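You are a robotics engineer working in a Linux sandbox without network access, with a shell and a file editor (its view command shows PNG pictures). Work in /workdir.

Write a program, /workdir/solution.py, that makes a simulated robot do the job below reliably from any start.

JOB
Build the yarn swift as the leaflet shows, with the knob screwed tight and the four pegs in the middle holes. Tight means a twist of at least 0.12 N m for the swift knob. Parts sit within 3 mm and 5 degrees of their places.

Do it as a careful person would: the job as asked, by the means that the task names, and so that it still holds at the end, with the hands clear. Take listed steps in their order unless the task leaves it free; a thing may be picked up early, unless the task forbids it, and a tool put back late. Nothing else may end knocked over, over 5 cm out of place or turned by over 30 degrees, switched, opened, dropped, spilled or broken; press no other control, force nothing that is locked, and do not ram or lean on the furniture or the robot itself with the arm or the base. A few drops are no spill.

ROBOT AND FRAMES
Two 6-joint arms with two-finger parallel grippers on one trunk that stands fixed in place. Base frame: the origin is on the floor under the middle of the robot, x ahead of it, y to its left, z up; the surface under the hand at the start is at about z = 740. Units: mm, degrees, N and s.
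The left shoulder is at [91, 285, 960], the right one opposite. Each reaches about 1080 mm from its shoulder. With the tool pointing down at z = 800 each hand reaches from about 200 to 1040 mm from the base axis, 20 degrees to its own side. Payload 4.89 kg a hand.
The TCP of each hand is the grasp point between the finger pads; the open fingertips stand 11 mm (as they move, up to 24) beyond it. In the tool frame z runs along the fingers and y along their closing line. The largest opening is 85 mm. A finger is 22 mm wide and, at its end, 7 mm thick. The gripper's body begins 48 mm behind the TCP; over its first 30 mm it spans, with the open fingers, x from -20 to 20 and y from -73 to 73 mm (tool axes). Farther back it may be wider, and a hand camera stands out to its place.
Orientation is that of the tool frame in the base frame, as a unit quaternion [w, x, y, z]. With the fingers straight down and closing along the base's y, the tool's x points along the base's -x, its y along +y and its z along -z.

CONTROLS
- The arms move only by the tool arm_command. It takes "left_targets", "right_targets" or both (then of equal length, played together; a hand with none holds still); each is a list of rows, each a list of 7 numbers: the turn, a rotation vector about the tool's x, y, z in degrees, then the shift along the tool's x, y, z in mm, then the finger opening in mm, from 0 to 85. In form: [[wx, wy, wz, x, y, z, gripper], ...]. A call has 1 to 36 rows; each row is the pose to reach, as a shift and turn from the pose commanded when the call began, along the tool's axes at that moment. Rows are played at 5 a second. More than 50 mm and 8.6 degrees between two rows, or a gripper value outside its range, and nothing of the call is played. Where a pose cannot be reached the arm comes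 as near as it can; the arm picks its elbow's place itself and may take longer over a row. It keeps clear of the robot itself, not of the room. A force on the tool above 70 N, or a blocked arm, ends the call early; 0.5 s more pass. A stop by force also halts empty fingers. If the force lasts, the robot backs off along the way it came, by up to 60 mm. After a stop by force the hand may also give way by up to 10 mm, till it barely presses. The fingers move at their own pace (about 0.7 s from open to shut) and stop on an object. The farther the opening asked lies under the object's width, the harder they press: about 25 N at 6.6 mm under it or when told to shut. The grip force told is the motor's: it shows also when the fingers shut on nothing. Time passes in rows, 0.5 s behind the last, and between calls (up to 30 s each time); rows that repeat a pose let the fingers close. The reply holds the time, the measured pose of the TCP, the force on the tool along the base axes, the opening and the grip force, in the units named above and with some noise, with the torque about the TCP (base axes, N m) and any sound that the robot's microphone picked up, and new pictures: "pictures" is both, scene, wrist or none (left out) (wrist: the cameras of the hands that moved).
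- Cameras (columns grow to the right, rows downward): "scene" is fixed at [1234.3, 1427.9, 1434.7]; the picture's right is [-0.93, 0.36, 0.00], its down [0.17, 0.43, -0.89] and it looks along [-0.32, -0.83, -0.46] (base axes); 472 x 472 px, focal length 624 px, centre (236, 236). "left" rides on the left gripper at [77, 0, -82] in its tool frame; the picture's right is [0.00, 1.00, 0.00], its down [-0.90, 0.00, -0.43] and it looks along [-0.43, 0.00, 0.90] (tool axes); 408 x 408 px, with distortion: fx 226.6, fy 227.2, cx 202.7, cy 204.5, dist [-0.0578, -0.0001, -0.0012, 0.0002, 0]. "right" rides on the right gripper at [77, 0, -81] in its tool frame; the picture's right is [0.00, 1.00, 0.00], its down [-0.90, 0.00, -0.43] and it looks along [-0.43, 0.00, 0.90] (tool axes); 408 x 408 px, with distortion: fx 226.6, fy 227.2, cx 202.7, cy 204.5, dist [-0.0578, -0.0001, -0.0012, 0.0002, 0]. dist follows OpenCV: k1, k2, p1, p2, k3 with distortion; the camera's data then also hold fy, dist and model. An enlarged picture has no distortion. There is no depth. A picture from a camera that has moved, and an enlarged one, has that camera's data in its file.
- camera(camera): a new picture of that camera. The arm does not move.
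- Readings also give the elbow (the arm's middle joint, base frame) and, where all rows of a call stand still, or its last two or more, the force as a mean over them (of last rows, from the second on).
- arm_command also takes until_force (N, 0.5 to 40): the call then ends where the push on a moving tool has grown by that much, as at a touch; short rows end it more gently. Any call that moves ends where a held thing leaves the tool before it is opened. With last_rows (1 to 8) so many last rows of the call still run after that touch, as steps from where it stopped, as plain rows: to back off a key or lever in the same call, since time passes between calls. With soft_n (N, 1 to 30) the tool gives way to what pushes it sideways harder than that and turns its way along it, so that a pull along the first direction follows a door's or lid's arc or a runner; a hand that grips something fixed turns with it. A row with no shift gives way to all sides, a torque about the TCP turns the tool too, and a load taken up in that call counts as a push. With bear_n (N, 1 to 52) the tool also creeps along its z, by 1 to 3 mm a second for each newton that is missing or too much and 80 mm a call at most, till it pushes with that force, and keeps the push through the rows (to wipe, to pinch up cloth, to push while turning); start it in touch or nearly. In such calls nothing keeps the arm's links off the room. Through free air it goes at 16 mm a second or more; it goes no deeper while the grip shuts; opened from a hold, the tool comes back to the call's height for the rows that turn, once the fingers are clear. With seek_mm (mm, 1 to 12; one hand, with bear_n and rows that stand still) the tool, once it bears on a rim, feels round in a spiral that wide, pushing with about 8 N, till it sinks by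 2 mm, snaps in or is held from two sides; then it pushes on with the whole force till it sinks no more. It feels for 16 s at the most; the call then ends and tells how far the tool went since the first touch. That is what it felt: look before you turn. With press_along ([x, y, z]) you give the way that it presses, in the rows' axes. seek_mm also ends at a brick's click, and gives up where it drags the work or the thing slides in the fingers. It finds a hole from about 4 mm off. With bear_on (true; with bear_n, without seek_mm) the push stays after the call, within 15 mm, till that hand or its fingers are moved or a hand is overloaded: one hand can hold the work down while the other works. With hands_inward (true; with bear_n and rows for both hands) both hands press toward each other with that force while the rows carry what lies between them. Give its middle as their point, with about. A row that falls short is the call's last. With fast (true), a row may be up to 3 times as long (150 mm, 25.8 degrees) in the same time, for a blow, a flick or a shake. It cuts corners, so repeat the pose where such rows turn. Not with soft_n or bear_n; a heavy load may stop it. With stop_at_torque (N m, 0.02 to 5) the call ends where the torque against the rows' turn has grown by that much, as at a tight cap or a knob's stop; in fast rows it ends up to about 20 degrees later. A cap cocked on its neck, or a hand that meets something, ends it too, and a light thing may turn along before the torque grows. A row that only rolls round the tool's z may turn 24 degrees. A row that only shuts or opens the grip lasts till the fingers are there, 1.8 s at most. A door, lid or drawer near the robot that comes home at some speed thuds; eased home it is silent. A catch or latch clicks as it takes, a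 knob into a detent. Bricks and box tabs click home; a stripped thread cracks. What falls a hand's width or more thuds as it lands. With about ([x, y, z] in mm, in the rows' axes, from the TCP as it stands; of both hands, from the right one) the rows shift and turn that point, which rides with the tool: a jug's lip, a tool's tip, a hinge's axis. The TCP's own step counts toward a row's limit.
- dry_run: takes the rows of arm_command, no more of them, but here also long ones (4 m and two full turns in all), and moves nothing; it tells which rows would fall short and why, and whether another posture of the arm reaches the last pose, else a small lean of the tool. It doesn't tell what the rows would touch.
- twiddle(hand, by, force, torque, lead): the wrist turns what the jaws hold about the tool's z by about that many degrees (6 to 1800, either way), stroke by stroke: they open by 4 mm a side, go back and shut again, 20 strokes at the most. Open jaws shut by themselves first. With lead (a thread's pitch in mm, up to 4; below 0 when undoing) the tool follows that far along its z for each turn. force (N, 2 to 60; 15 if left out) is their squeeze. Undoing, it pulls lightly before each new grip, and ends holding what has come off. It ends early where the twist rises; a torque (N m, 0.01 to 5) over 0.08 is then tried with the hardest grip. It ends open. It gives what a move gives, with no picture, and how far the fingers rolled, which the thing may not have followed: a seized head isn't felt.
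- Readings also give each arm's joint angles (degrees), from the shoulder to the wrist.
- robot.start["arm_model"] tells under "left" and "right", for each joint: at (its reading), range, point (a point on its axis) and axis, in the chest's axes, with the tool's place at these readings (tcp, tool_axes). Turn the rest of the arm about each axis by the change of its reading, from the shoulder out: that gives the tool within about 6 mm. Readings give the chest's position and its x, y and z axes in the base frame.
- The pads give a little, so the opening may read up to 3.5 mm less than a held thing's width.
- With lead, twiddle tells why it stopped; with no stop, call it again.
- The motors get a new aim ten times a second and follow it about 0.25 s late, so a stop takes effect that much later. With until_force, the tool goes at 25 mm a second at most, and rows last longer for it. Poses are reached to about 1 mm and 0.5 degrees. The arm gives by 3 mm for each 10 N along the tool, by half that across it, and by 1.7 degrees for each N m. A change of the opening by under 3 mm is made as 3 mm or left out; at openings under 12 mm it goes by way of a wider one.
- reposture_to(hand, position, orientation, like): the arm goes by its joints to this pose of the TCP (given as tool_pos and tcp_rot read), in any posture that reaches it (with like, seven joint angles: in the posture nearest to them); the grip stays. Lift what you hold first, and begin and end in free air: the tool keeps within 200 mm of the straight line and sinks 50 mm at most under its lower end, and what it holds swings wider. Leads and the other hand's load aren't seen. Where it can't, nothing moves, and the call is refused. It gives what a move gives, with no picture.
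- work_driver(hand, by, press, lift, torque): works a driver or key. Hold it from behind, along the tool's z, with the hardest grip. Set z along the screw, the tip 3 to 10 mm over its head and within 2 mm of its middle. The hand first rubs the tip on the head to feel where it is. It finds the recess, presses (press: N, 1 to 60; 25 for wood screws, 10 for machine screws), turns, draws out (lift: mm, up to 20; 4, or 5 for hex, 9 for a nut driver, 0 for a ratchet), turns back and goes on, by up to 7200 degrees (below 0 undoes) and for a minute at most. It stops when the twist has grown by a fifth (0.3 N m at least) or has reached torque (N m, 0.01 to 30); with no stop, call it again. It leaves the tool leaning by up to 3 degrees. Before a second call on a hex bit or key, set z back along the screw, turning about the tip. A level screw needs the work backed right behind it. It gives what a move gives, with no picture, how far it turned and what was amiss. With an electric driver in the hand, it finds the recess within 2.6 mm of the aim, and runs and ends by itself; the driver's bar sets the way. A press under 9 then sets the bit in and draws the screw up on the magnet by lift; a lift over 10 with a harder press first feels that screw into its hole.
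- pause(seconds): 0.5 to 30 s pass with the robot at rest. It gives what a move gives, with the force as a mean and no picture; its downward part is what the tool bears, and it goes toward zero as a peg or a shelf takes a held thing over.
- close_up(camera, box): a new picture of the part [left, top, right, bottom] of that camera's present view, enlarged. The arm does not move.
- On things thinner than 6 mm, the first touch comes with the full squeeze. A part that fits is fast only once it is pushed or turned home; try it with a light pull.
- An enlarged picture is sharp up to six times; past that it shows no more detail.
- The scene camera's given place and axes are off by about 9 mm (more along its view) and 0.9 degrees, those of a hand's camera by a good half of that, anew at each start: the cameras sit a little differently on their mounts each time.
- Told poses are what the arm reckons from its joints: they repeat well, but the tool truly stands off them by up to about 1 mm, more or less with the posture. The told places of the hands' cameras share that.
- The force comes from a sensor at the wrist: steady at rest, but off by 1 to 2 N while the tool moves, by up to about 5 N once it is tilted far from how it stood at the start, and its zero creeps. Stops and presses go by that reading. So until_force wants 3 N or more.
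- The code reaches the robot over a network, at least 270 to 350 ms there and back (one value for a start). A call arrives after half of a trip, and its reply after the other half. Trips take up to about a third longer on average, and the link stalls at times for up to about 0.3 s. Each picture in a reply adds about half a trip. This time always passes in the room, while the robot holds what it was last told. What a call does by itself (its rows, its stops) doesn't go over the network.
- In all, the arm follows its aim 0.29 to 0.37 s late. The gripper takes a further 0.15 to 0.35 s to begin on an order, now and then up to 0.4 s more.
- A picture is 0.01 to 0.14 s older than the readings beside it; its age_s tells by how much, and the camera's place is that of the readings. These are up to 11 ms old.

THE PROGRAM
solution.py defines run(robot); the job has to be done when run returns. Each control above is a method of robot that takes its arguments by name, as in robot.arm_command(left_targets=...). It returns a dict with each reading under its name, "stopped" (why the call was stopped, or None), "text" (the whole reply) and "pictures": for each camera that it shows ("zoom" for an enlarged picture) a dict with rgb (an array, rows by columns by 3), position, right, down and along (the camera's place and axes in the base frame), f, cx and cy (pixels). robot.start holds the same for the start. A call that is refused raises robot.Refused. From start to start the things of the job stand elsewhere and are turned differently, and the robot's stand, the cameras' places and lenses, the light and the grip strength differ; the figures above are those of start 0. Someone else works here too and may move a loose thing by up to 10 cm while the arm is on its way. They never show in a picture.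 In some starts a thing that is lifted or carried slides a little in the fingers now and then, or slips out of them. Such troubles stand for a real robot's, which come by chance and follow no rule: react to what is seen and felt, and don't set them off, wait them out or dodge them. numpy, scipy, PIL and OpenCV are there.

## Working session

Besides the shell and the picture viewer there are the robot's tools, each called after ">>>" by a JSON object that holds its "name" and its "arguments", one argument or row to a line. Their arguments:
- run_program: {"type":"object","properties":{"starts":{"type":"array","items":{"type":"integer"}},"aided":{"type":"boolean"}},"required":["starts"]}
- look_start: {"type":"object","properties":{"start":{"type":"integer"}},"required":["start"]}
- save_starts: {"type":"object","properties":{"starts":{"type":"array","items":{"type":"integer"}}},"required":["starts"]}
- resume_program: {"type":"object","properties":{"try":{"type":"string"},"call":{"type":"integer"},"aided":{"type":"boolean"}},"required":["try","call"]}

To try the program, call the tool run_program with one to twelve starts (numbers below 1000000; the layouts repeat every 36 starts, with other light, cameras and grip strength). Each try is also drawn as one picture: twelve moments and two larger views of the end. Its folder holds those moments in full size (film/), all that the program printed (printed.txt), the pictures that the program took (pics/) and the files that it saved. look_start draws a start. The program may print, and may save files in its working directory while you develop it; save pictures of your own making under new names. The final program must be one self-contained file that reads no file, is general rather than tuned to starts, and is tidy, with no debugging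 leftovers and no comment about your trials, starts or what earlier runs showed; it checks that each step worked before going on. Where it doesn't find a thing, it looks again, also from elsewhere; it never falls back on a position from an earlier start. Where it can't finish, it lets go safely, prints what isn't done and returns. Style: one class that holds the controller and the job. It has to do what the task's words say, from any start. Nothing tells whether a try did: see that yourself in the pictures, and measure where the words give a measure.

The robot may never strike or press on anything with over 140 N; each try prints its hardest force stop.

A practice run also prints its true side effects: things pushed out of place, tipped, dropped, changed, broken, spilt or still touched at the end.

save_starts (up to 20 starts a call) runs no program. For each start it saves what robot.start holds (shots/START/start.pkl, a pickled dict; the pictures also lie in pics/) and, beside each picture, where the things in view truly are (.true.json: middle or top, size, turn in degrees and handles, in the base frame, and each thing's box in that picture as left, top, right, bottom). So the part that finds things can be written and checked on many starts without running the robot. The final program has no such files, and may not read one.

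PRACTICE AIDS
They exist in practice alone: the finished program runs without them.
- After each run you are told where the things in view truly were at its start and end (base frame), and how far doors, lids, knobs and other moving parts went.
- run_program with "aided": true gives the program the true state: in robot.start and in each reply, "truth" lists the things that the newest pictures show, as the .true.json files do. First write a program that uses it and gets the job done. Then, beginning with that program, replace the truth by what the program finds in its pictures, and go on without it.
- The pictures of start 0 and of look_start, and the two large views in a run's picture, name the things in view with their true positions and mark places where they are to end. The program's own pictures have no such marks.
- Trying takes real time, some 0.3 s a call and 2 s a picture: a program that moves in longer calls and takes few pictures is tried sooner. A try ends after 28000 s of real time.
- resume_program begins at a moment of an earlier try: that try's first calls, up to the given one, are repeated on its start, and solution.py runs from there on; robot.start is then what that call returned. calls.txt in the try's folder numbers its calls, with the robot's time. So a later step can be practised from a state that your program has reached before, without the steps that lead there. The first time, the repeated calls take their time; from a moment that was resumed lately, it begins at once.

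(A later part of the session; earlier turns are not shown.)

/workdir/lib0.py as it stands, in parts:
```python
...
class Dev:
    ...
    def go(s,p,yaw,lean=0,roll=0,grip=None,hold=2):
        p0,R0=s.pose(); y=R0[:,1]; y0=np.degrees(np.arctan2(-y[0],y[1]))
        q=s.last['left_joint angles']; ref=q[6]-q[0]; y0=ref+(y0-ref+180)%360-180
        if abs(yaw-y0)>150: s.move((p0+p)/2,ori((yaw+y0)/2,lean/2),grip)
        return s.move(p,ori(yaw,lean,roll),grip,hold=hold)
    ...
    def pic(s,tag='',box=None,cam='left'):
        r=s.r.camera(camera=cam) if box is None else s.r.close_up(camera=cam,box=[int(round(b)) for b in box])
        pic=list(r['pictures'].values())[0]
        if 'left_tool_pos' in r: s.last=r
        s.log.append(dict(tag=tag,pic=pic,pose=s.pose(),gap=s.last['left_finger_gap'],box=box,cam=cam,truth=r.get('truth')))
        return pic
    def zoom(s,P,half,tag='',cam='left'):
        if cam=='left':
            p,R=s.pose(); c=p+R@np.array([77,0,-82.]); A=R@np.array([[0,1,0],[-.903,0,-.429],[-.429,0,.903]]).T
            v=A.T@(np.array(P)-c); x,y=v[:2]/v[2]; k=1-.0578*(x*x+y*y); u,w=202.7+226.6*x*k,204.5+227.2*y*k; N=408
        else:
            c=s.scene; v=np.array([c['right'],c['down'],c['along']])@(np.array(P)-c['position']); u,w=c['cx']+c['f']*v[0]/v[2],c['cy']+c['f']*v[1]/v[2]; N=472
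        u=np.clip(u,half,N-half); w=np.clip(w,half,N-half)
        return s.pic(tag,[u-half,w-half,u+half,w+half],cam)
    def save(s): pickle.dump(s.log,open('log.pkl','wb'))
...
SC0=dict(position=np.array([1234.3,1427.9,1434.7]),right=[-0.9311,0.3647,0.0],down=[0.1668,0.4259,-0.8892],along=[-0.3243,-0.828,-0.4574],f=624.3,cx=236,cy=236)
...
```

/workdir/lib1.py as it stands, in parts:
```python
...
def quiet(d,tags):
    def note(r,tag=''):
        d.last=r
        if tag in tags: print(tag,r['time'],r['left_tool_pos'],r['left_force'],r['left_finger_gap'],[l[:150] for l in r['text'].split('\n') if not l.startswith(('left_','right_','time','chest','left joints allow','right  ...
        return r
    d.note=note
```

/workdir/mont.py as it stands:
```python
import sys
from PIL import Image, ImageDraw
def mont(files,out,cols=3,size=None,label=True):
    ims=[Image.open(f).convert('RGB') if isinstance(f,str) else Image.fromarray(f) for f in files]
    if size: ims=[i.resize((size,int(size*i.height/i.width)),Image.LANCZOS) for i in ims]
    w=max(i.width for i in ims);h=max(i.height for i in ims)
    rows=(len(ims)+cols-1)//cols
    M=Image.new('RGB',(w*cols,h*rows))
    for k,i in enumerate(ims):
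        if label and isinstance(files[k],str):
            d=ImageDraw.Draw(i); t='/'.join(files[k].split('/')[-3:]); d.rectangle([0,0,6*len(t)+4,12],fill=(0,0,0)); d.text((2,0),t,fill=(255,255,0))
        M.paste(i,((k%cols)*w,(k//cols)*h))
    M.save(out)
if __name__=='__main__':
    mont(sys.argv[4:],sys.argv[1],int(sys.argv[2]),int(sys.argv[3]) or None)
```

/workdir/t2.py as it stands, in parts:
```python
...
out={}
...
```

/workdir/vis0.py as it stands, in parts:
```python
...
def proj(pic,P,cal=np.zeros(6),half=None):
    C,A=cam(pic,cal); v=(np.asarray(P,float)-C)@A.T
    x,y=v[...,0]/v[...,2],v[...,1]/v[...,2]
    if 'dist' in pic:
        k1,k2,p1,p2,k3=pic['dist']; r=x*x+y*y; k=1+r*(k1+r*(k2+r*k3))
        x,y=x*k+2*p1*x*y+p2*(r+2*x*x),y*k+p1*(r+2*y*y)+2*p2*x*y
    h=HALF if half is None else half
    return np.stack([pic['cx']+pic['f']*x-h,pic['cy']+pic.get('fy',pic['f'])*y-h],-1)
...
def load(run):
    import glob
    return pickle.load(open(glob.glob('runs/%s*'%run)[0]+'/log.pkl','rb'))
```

View /workdir/tmp/a.png

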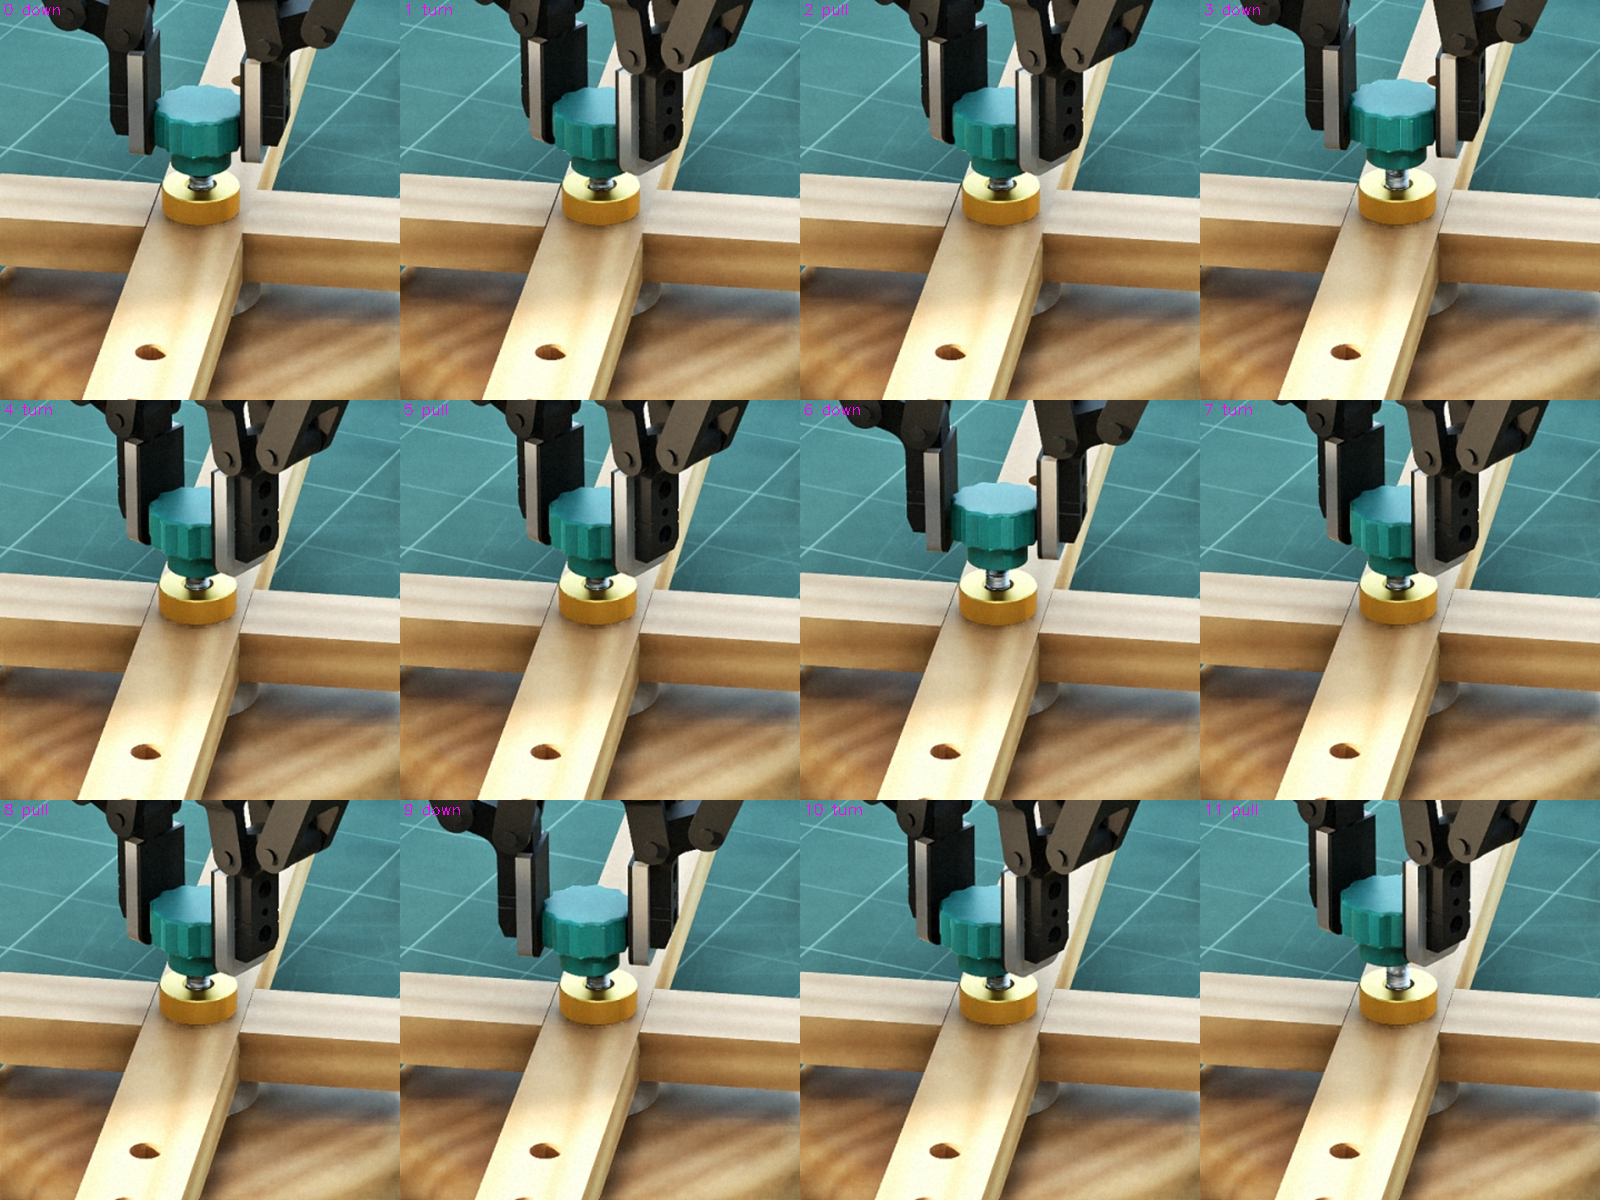

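```bash
cd /workdir && cat > exp.py <<'E'
def run(robot):
    d=Dev(robot); d.scene=SC0; quiet(d,())
    try:
        P=np.array([800,500,900.])
        for yaw,g in ((-25,85),(65,85),(65,20),(155,20)):
            d.go(P+[0,0,30],yaw,grip=g); d.go(P,yaw,grip=g); d.zoom(P+[0,0,110],110,'hand','scene')
    finally: d.save()
E
cat lib0.py lib1.py exp.py > solution.py
```

```text
(no output)
```

>>> {"name": "resume_program", "arguments": {
  "try": "010_start0",
  "call": 93
}}

```text
start 0: the program ran to its end; ended at 152 s after 12 calls; force stops 0; side effects: none; picture: runs/018_start0/film.png
truly, at the start (base frame, mm): swift base middle [832.0, 268.0, 780.0], turned -156.0 degrees; nylon bush middle [548.0, 175.0, 767.0], turned -131.0 degrees; swift arm middle [1105.0, 527.0, 758.0], turned -60.0 degrees; swift arm middle [1047.0, 493.0, 758.0], turned -60.0 degrees; brass collar middle [505.0, 125.0, 764.0], turned -131.0 degrees; swift peg middle [606.0, 135.0, 810.0], turned -131.0 degrees; swift peg middle [610.0, 70.0, 810.0], turned -131.0 degrees; swift peg middle [546.0, 65.0, 810.0], turned -131.0 degrees; swift peg middle [550.0, 1.0, 810.0], turned -131.0 degrees; swift knob middle [466.0, 79.0, 771.0], turned -131.0 degrees; swift peg board middle [550.0, 92.0, 750.0], turned -131.0 degrees
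truly, at the end (base frame, mm): swift base middle [832.0, 268.0, 780.0], turned -156.0 degrees; nylon bush middle [832.0, 268.0, 779.0], turned -132.0 degrees; swift arm middle [832.0, 268.0, 795.0], turned -28.0 degrees; swift arm middle [832.0, 268.0, 795.0], turned -119.0 degrees; brass collar middle [505.0, 125.0, 764.0], turned -131.0 degrees; swift peg middle [606.0, 135.0, 810.0], turned -131.0 degrees; swift peg middle [610.0, 70.0, 810.0], turned -131.0 degrees; swift peg middle [546.0, 65.0, 810.0], turned -131.0 degrees; swift peg middle [550.0, 1.0, 810.0], turned -131.0 degrees; swift knob middle [466.0, 79.0, 771.0], turned -131.0 degrees; swift arm board middle [1075.0, 511.0, 745.0], turned -150.0 degrees
```

```bash
cd /workdir && python3 - <<'E'
from vis0 import *
L=load('018'); ims=[]
for l in L:
    p,R=l['pose']; pic=l['pic']; v=p-pic['position']; v[2]=0; v/=np.linalg.norm(v); e=np.array([v[1],-v[0],0])
    xs=np.arange(-130,130.1,.6); zs=np.arange(300,-40,-.6)
    P=p+xs[None,:,None]*e+zs[:,None,None]*np.array([0,0,1]); uv=proj(pic,P).astype(np.float32)
    im=cv2.remap(pic['rgb'],uv[...,0],uv[...,1],cv2.INTER_CUBIC); im=(255*(im/255)**.6).astype(np.uint8)
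    for x in range(-100,101,50): cv2.line(im,(int((x+130)/.6),0),(int((x+130)/.6),999),(255,0,0),1)
    for z in range(0,300,50): cv2.line(im,(0,int((300-z)/.6)),(999,int((300-z)/.6)),(255,0,0),1)
    ims.append(im); print((R.T@e).round(2))
cv2.imwrite('tmp/a.png',np.hstack(ims)[...,::-1])
E
```

```text
[ 1. -0.  0.]
[-0.01  1.   -0.  ]
[-0.01  1.   -0.01]
[-1.   -0.01  0.  ]
```

View /workdir/tmp/a.png

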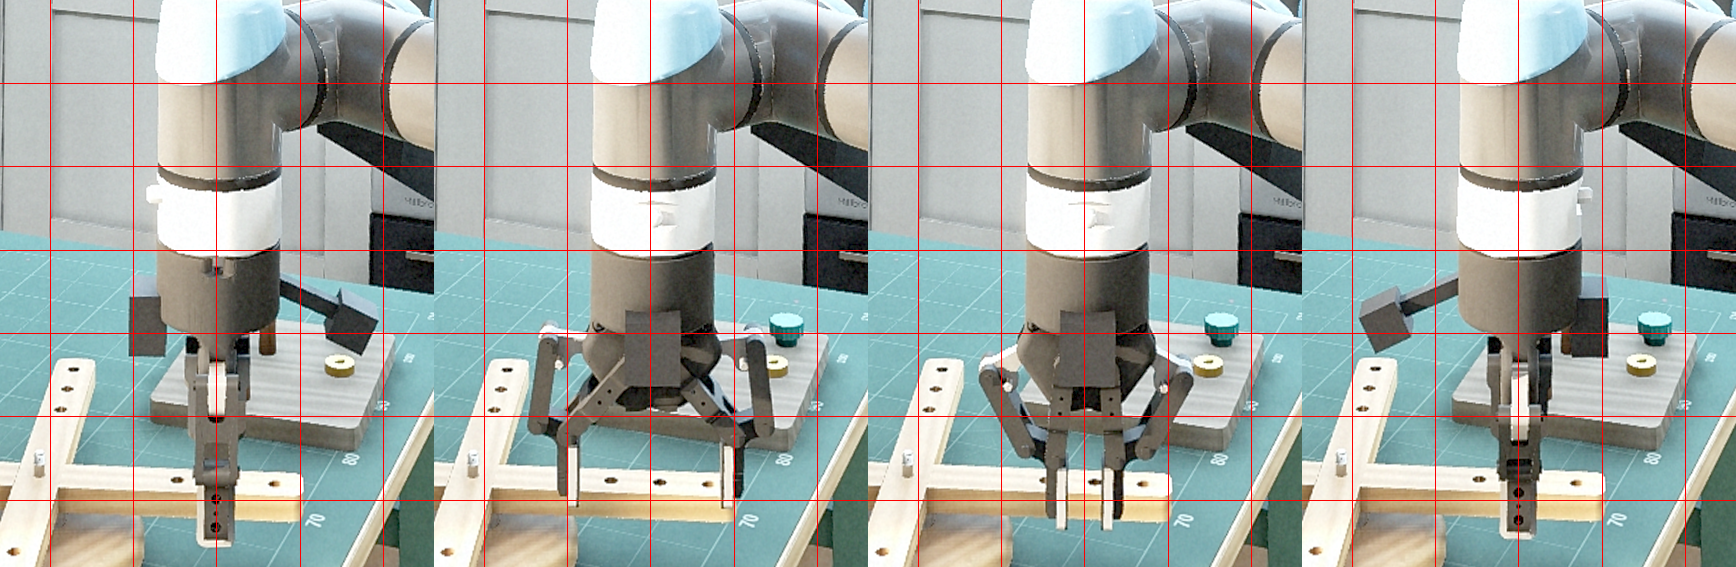

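```bash
cd /workdir && cat t2.py; python3 - <<'E'
from vis0 import *
import glob
for s in (0,3,7,12,19): 
    st=pickle.load(open(f'shots/{s}/start.pkl','rb')); print(st['chest position'],st['left_tool_pos'],st['left_joint angles'],st['right_tool_pos'])
print(st['arm_model']['left'])
cals=pickle.load(open('tmp/cals2.pkl','rb'))
for s in [0,1,3,4,5,6,7,9,12,14,18,19]:
    L=pickle.load(open(f'runs/008_start{s}/log.pkl','rb')); cal=cals[s][:6]; T=L[0]['truth']; out=[]
    for n,off,idx in (('nylon bush',12,1),('brass collar',9,1),('swift knob',5,1),('swift peg',0,1),('swift base',45,2),('swift arm',9,3)):
        t=[t for t in T if t['name']==n][0]; z={'swift base':772,'swift peg':865}.get(n,t['foot_top_z'][1]); y=np.radians(t['yaw']+90)
        P=np.array([t['centre'][0]+off*np.cos(y),t['centre'][1]+off*np.sin(y),z])+(50*np.array([np.sin(y),-np.cos(y),0]) if 'arm' in n else 0)
        u,v=proj(L[idx]['pic'],P,cal).round().astype(int); out.append(L[idx]['pic']['rgb'][v-1:v+2,u-1:u+2].reshape(-1,3).mean(0).astype(int))
    print(s,*out)
E
```

```text
from eng import *
from mont import mont
S=[0,1,3,4,5,6,7,9,12,14,18,19]
cals=pickle.load(open('tmp/cals.pkl','rb')); ims=[]
WOOD=np.array([1,-.6,-.4]); STEEL=np.array([-1,0,1.])
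out={}
for s in S:
    L=pickle.load(open(f'runs/008_start{s}/log.pkl','rb')); b=np.array([t for t in L[0]['truth'] if t['name']=='swift base'][0]['centre'])
    full=[l['pic'] for l in L if l['tag']=='base']; zoom=[l['pic'] for l in L if l['tag']=='spindle']
    x0=np.r_[cals[s][:9],3,4,2,10, 76,764,72,771,745]; x=x0.copy()
    def tip(x): return np.vstack([ring(x[9],x[8],72,x[6:8]),ring(x[10],x[8]-x[11],72,x[6:8]),ring(x[10],x[8]-x[12],72,x[6:8])])
    def base(x): dz=x[8]-820.5; return np.vstack([ring(x[13],x[14]+dz,180,x[6:8]),ring(x[15],x[16]+dz,180,x[6:8]),ring(x[13],x[17]+dz,180,x[6:8])])
    for it,r in enumerate((4,3,2)):
        obs=[]
        for pics,fn,w,N in ((zoom,tip,STEEL,80),(full,base,WOOD,100)):
          for p in pics:
            uv=proj(p,hull(p,fn(x),x[:6],N),x[:6]); n=normals(uv); d,ok,e=edges(p,uv,n,w,r); ok&=e>.4*np.median(e)
            obs.append((p,fn,(uv+d[:,None]*n)[ok],n[ok]))
        def rr(x): return [((proj(p,fn(x),x[:6])@n.T).max(0)-(q*n).sum(1)) for p,fn,q,n in obs]
        def res(x): return np.concatenate(rr(x)+[x[:3]/5,x[3:6]/.3,(x[9:]-x0[9:])*np.array([1,1,1,1,1,.3,1,.3,.1])])
        o=least_squares(res,x,loss='soft_l1',f_scale=.3); x=o.x
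    R=rr(x)
    print(s,np.round(x[:6],2),np.round(x[6:9]-[b[0],b[1],821],2),np.round(x[9:],2),np.round([np.median(abs(r)) for r in R],2))
    out[s]=x
    if s in (0,5):
      for p in zoom:
        c=proj(p,np.r_[x[6:8],x[8]-5],x[:6]).round().astype(int); im=cv2.resize(p['rgb'][c[1]-50:c[1]+50,c[0]-50:c[0]+50],None,fx=3,fy=3,interpolation=cv2.INTER_CUBIC)
        for u in (proj(p,hull(p,tip(x),x[:6],50),x[:6])-c+50.5)*3-.5: cv2.circle(im,tuple(u.round().astype(int)),1,(255,0,255),-1)
        ims.append(im)
print(np.mean(list(out.values()),0)[8:].round(2))
mont(ims,'tmp/a.png',5); pickle.dump(out,open('tmp/cals2.pkl','wb'))
[-0.0, 0.1, 959.9] [605.6, 407.2, 996.5] [-12.9, 8.6, 0.0, 102.6, 111.2, 90.0, -12.9] [559.3, -25.7, 1007.9]
[0.0, 0.1, 960.0] [481.6, 423.2, 1072.7] [-19.0, -11.9, 0.0, 110.9, 99.0, 90.0, -19.0] [581.6, -136.5, 1027.7]
[0.2, 0.0, 960.1] [600.4, 526.8, 989.2] [-25.2, 9.7, 0.0, 102.5, 112.1, 90.0, -25.2] [550.7, -102.8, 1093.9]
[-0.0, -0.1, 960.1] [494.6, 550.0, 1069.4] [-33.8, -7.1, 0.0, 107.5, 100.4, 90.0, -33.8] [559.5, 41.8, 1054.0]
[0.0, 0.2, 959.9] [541.0, 395.7, 1064.4] [-13.2, -2.8, 0.0, 104.2, 101.2, 90.1, -13.1] [580.1, -141.1, 1059.9]
{'at': [-13.23, -2.78, 0.0, 104.22, 101.22, 90.07, -13.15], 'range': [[-170.0, 170.0], [-95.0, 112.0], [0.0, 0.0], [2.0, 164.0], [-66.0, 273.0], [-170.0, 170.0], [-175.0, 175.0]], 'point': [[60.0, 420.0, 0.0], [91.6, 285.7, 0.0], [91.6, 285.7, 0.0], [41.5, 408.5, 424.5], [415.5, 496.4, 346.8], [444.6, 372.8, 346.7], [541.5, 395.7, 246.4]], 'axis': [[0.0, 0.0, -1.0], [-0.2289, 0.9734, 0.0], [0.0, 0.0, 0.0], [-0.2289, 0.9734, 0.0], [0.2289, -0.9734, 0.0], [0.9734, 0.2289, -0.0039], [0.0041, -0.0002, 1.0]], 'slides': [False, False, False, False, False, False, False], 'tcp': [541.0, 395.7, 104.3], 'tool_axes': [[-1.0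, -0.0015, 0.0041], [-0.0015, 1.0, 0.0003], [-0.0041, 0.0002, -1.0]]}
0 [244 242 240] [238 232 169] [ 90 207 214] [146 118  96] [209 187 151] [241 234 193]
1 [236 234 233] [225 215 142] [ 96 208 210] [147 114  85] [207 183 136] [213 184 128]
3 [235 233 231] [237 232 161] [ 97 207 208] [170 133 101] [224 199 158] [219 190 139]
4 [254 254 254] [254 255 211] [122 250 254] [210 183 162] [254 254 230] [254 254 230]
5 [254 254 254] [246 235 155] [108 226 228] [208 165 120] [254 255 253] [253 237 178]
6 [255 251 237] [254 249 190] [142 237 228] [199 157 119] [241 208 154] [227 194 137]
7 [243 239 235] [222 214 147] [102 214 208] [174 141 109] [228 200 148] [215 188 139]
9 [244 237 235] [232 215 134] [ 97 211 210] [170 129  94] [223 196 150] [213 186 141]
12 [242 240 242] [235 215 129] [ 81 200 206] [127 100  81] [208 178 134] [225 190 140]
14 [242 232 231] [242 230 188] [140 226 226] [197 152 118] [255 235 196] [231 200 159]
18 [252 253 252] [249 239 164] [ 86 204 211] [150 111  85] [225 197 152] [235 201 145]
19 [251 251 249] [240 238 180] [132 238 236] [211 183 147] [231 209 160] [222 198 147]
```

```bash
cd /workdir && python3 - <<'E'
from vis0 import *
from mont import mont
ims=[]
for s in [0,1,3,4,5,6,7,9,12,14,18,19]:
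    L=pickle.load(open(f'runs/008_start{s}/log.pkl','rb')); ims.append(L[2]['pic']['rgb'])
mont(ims,'tmp/a.png',4)
E
```

```text
(no output)
```

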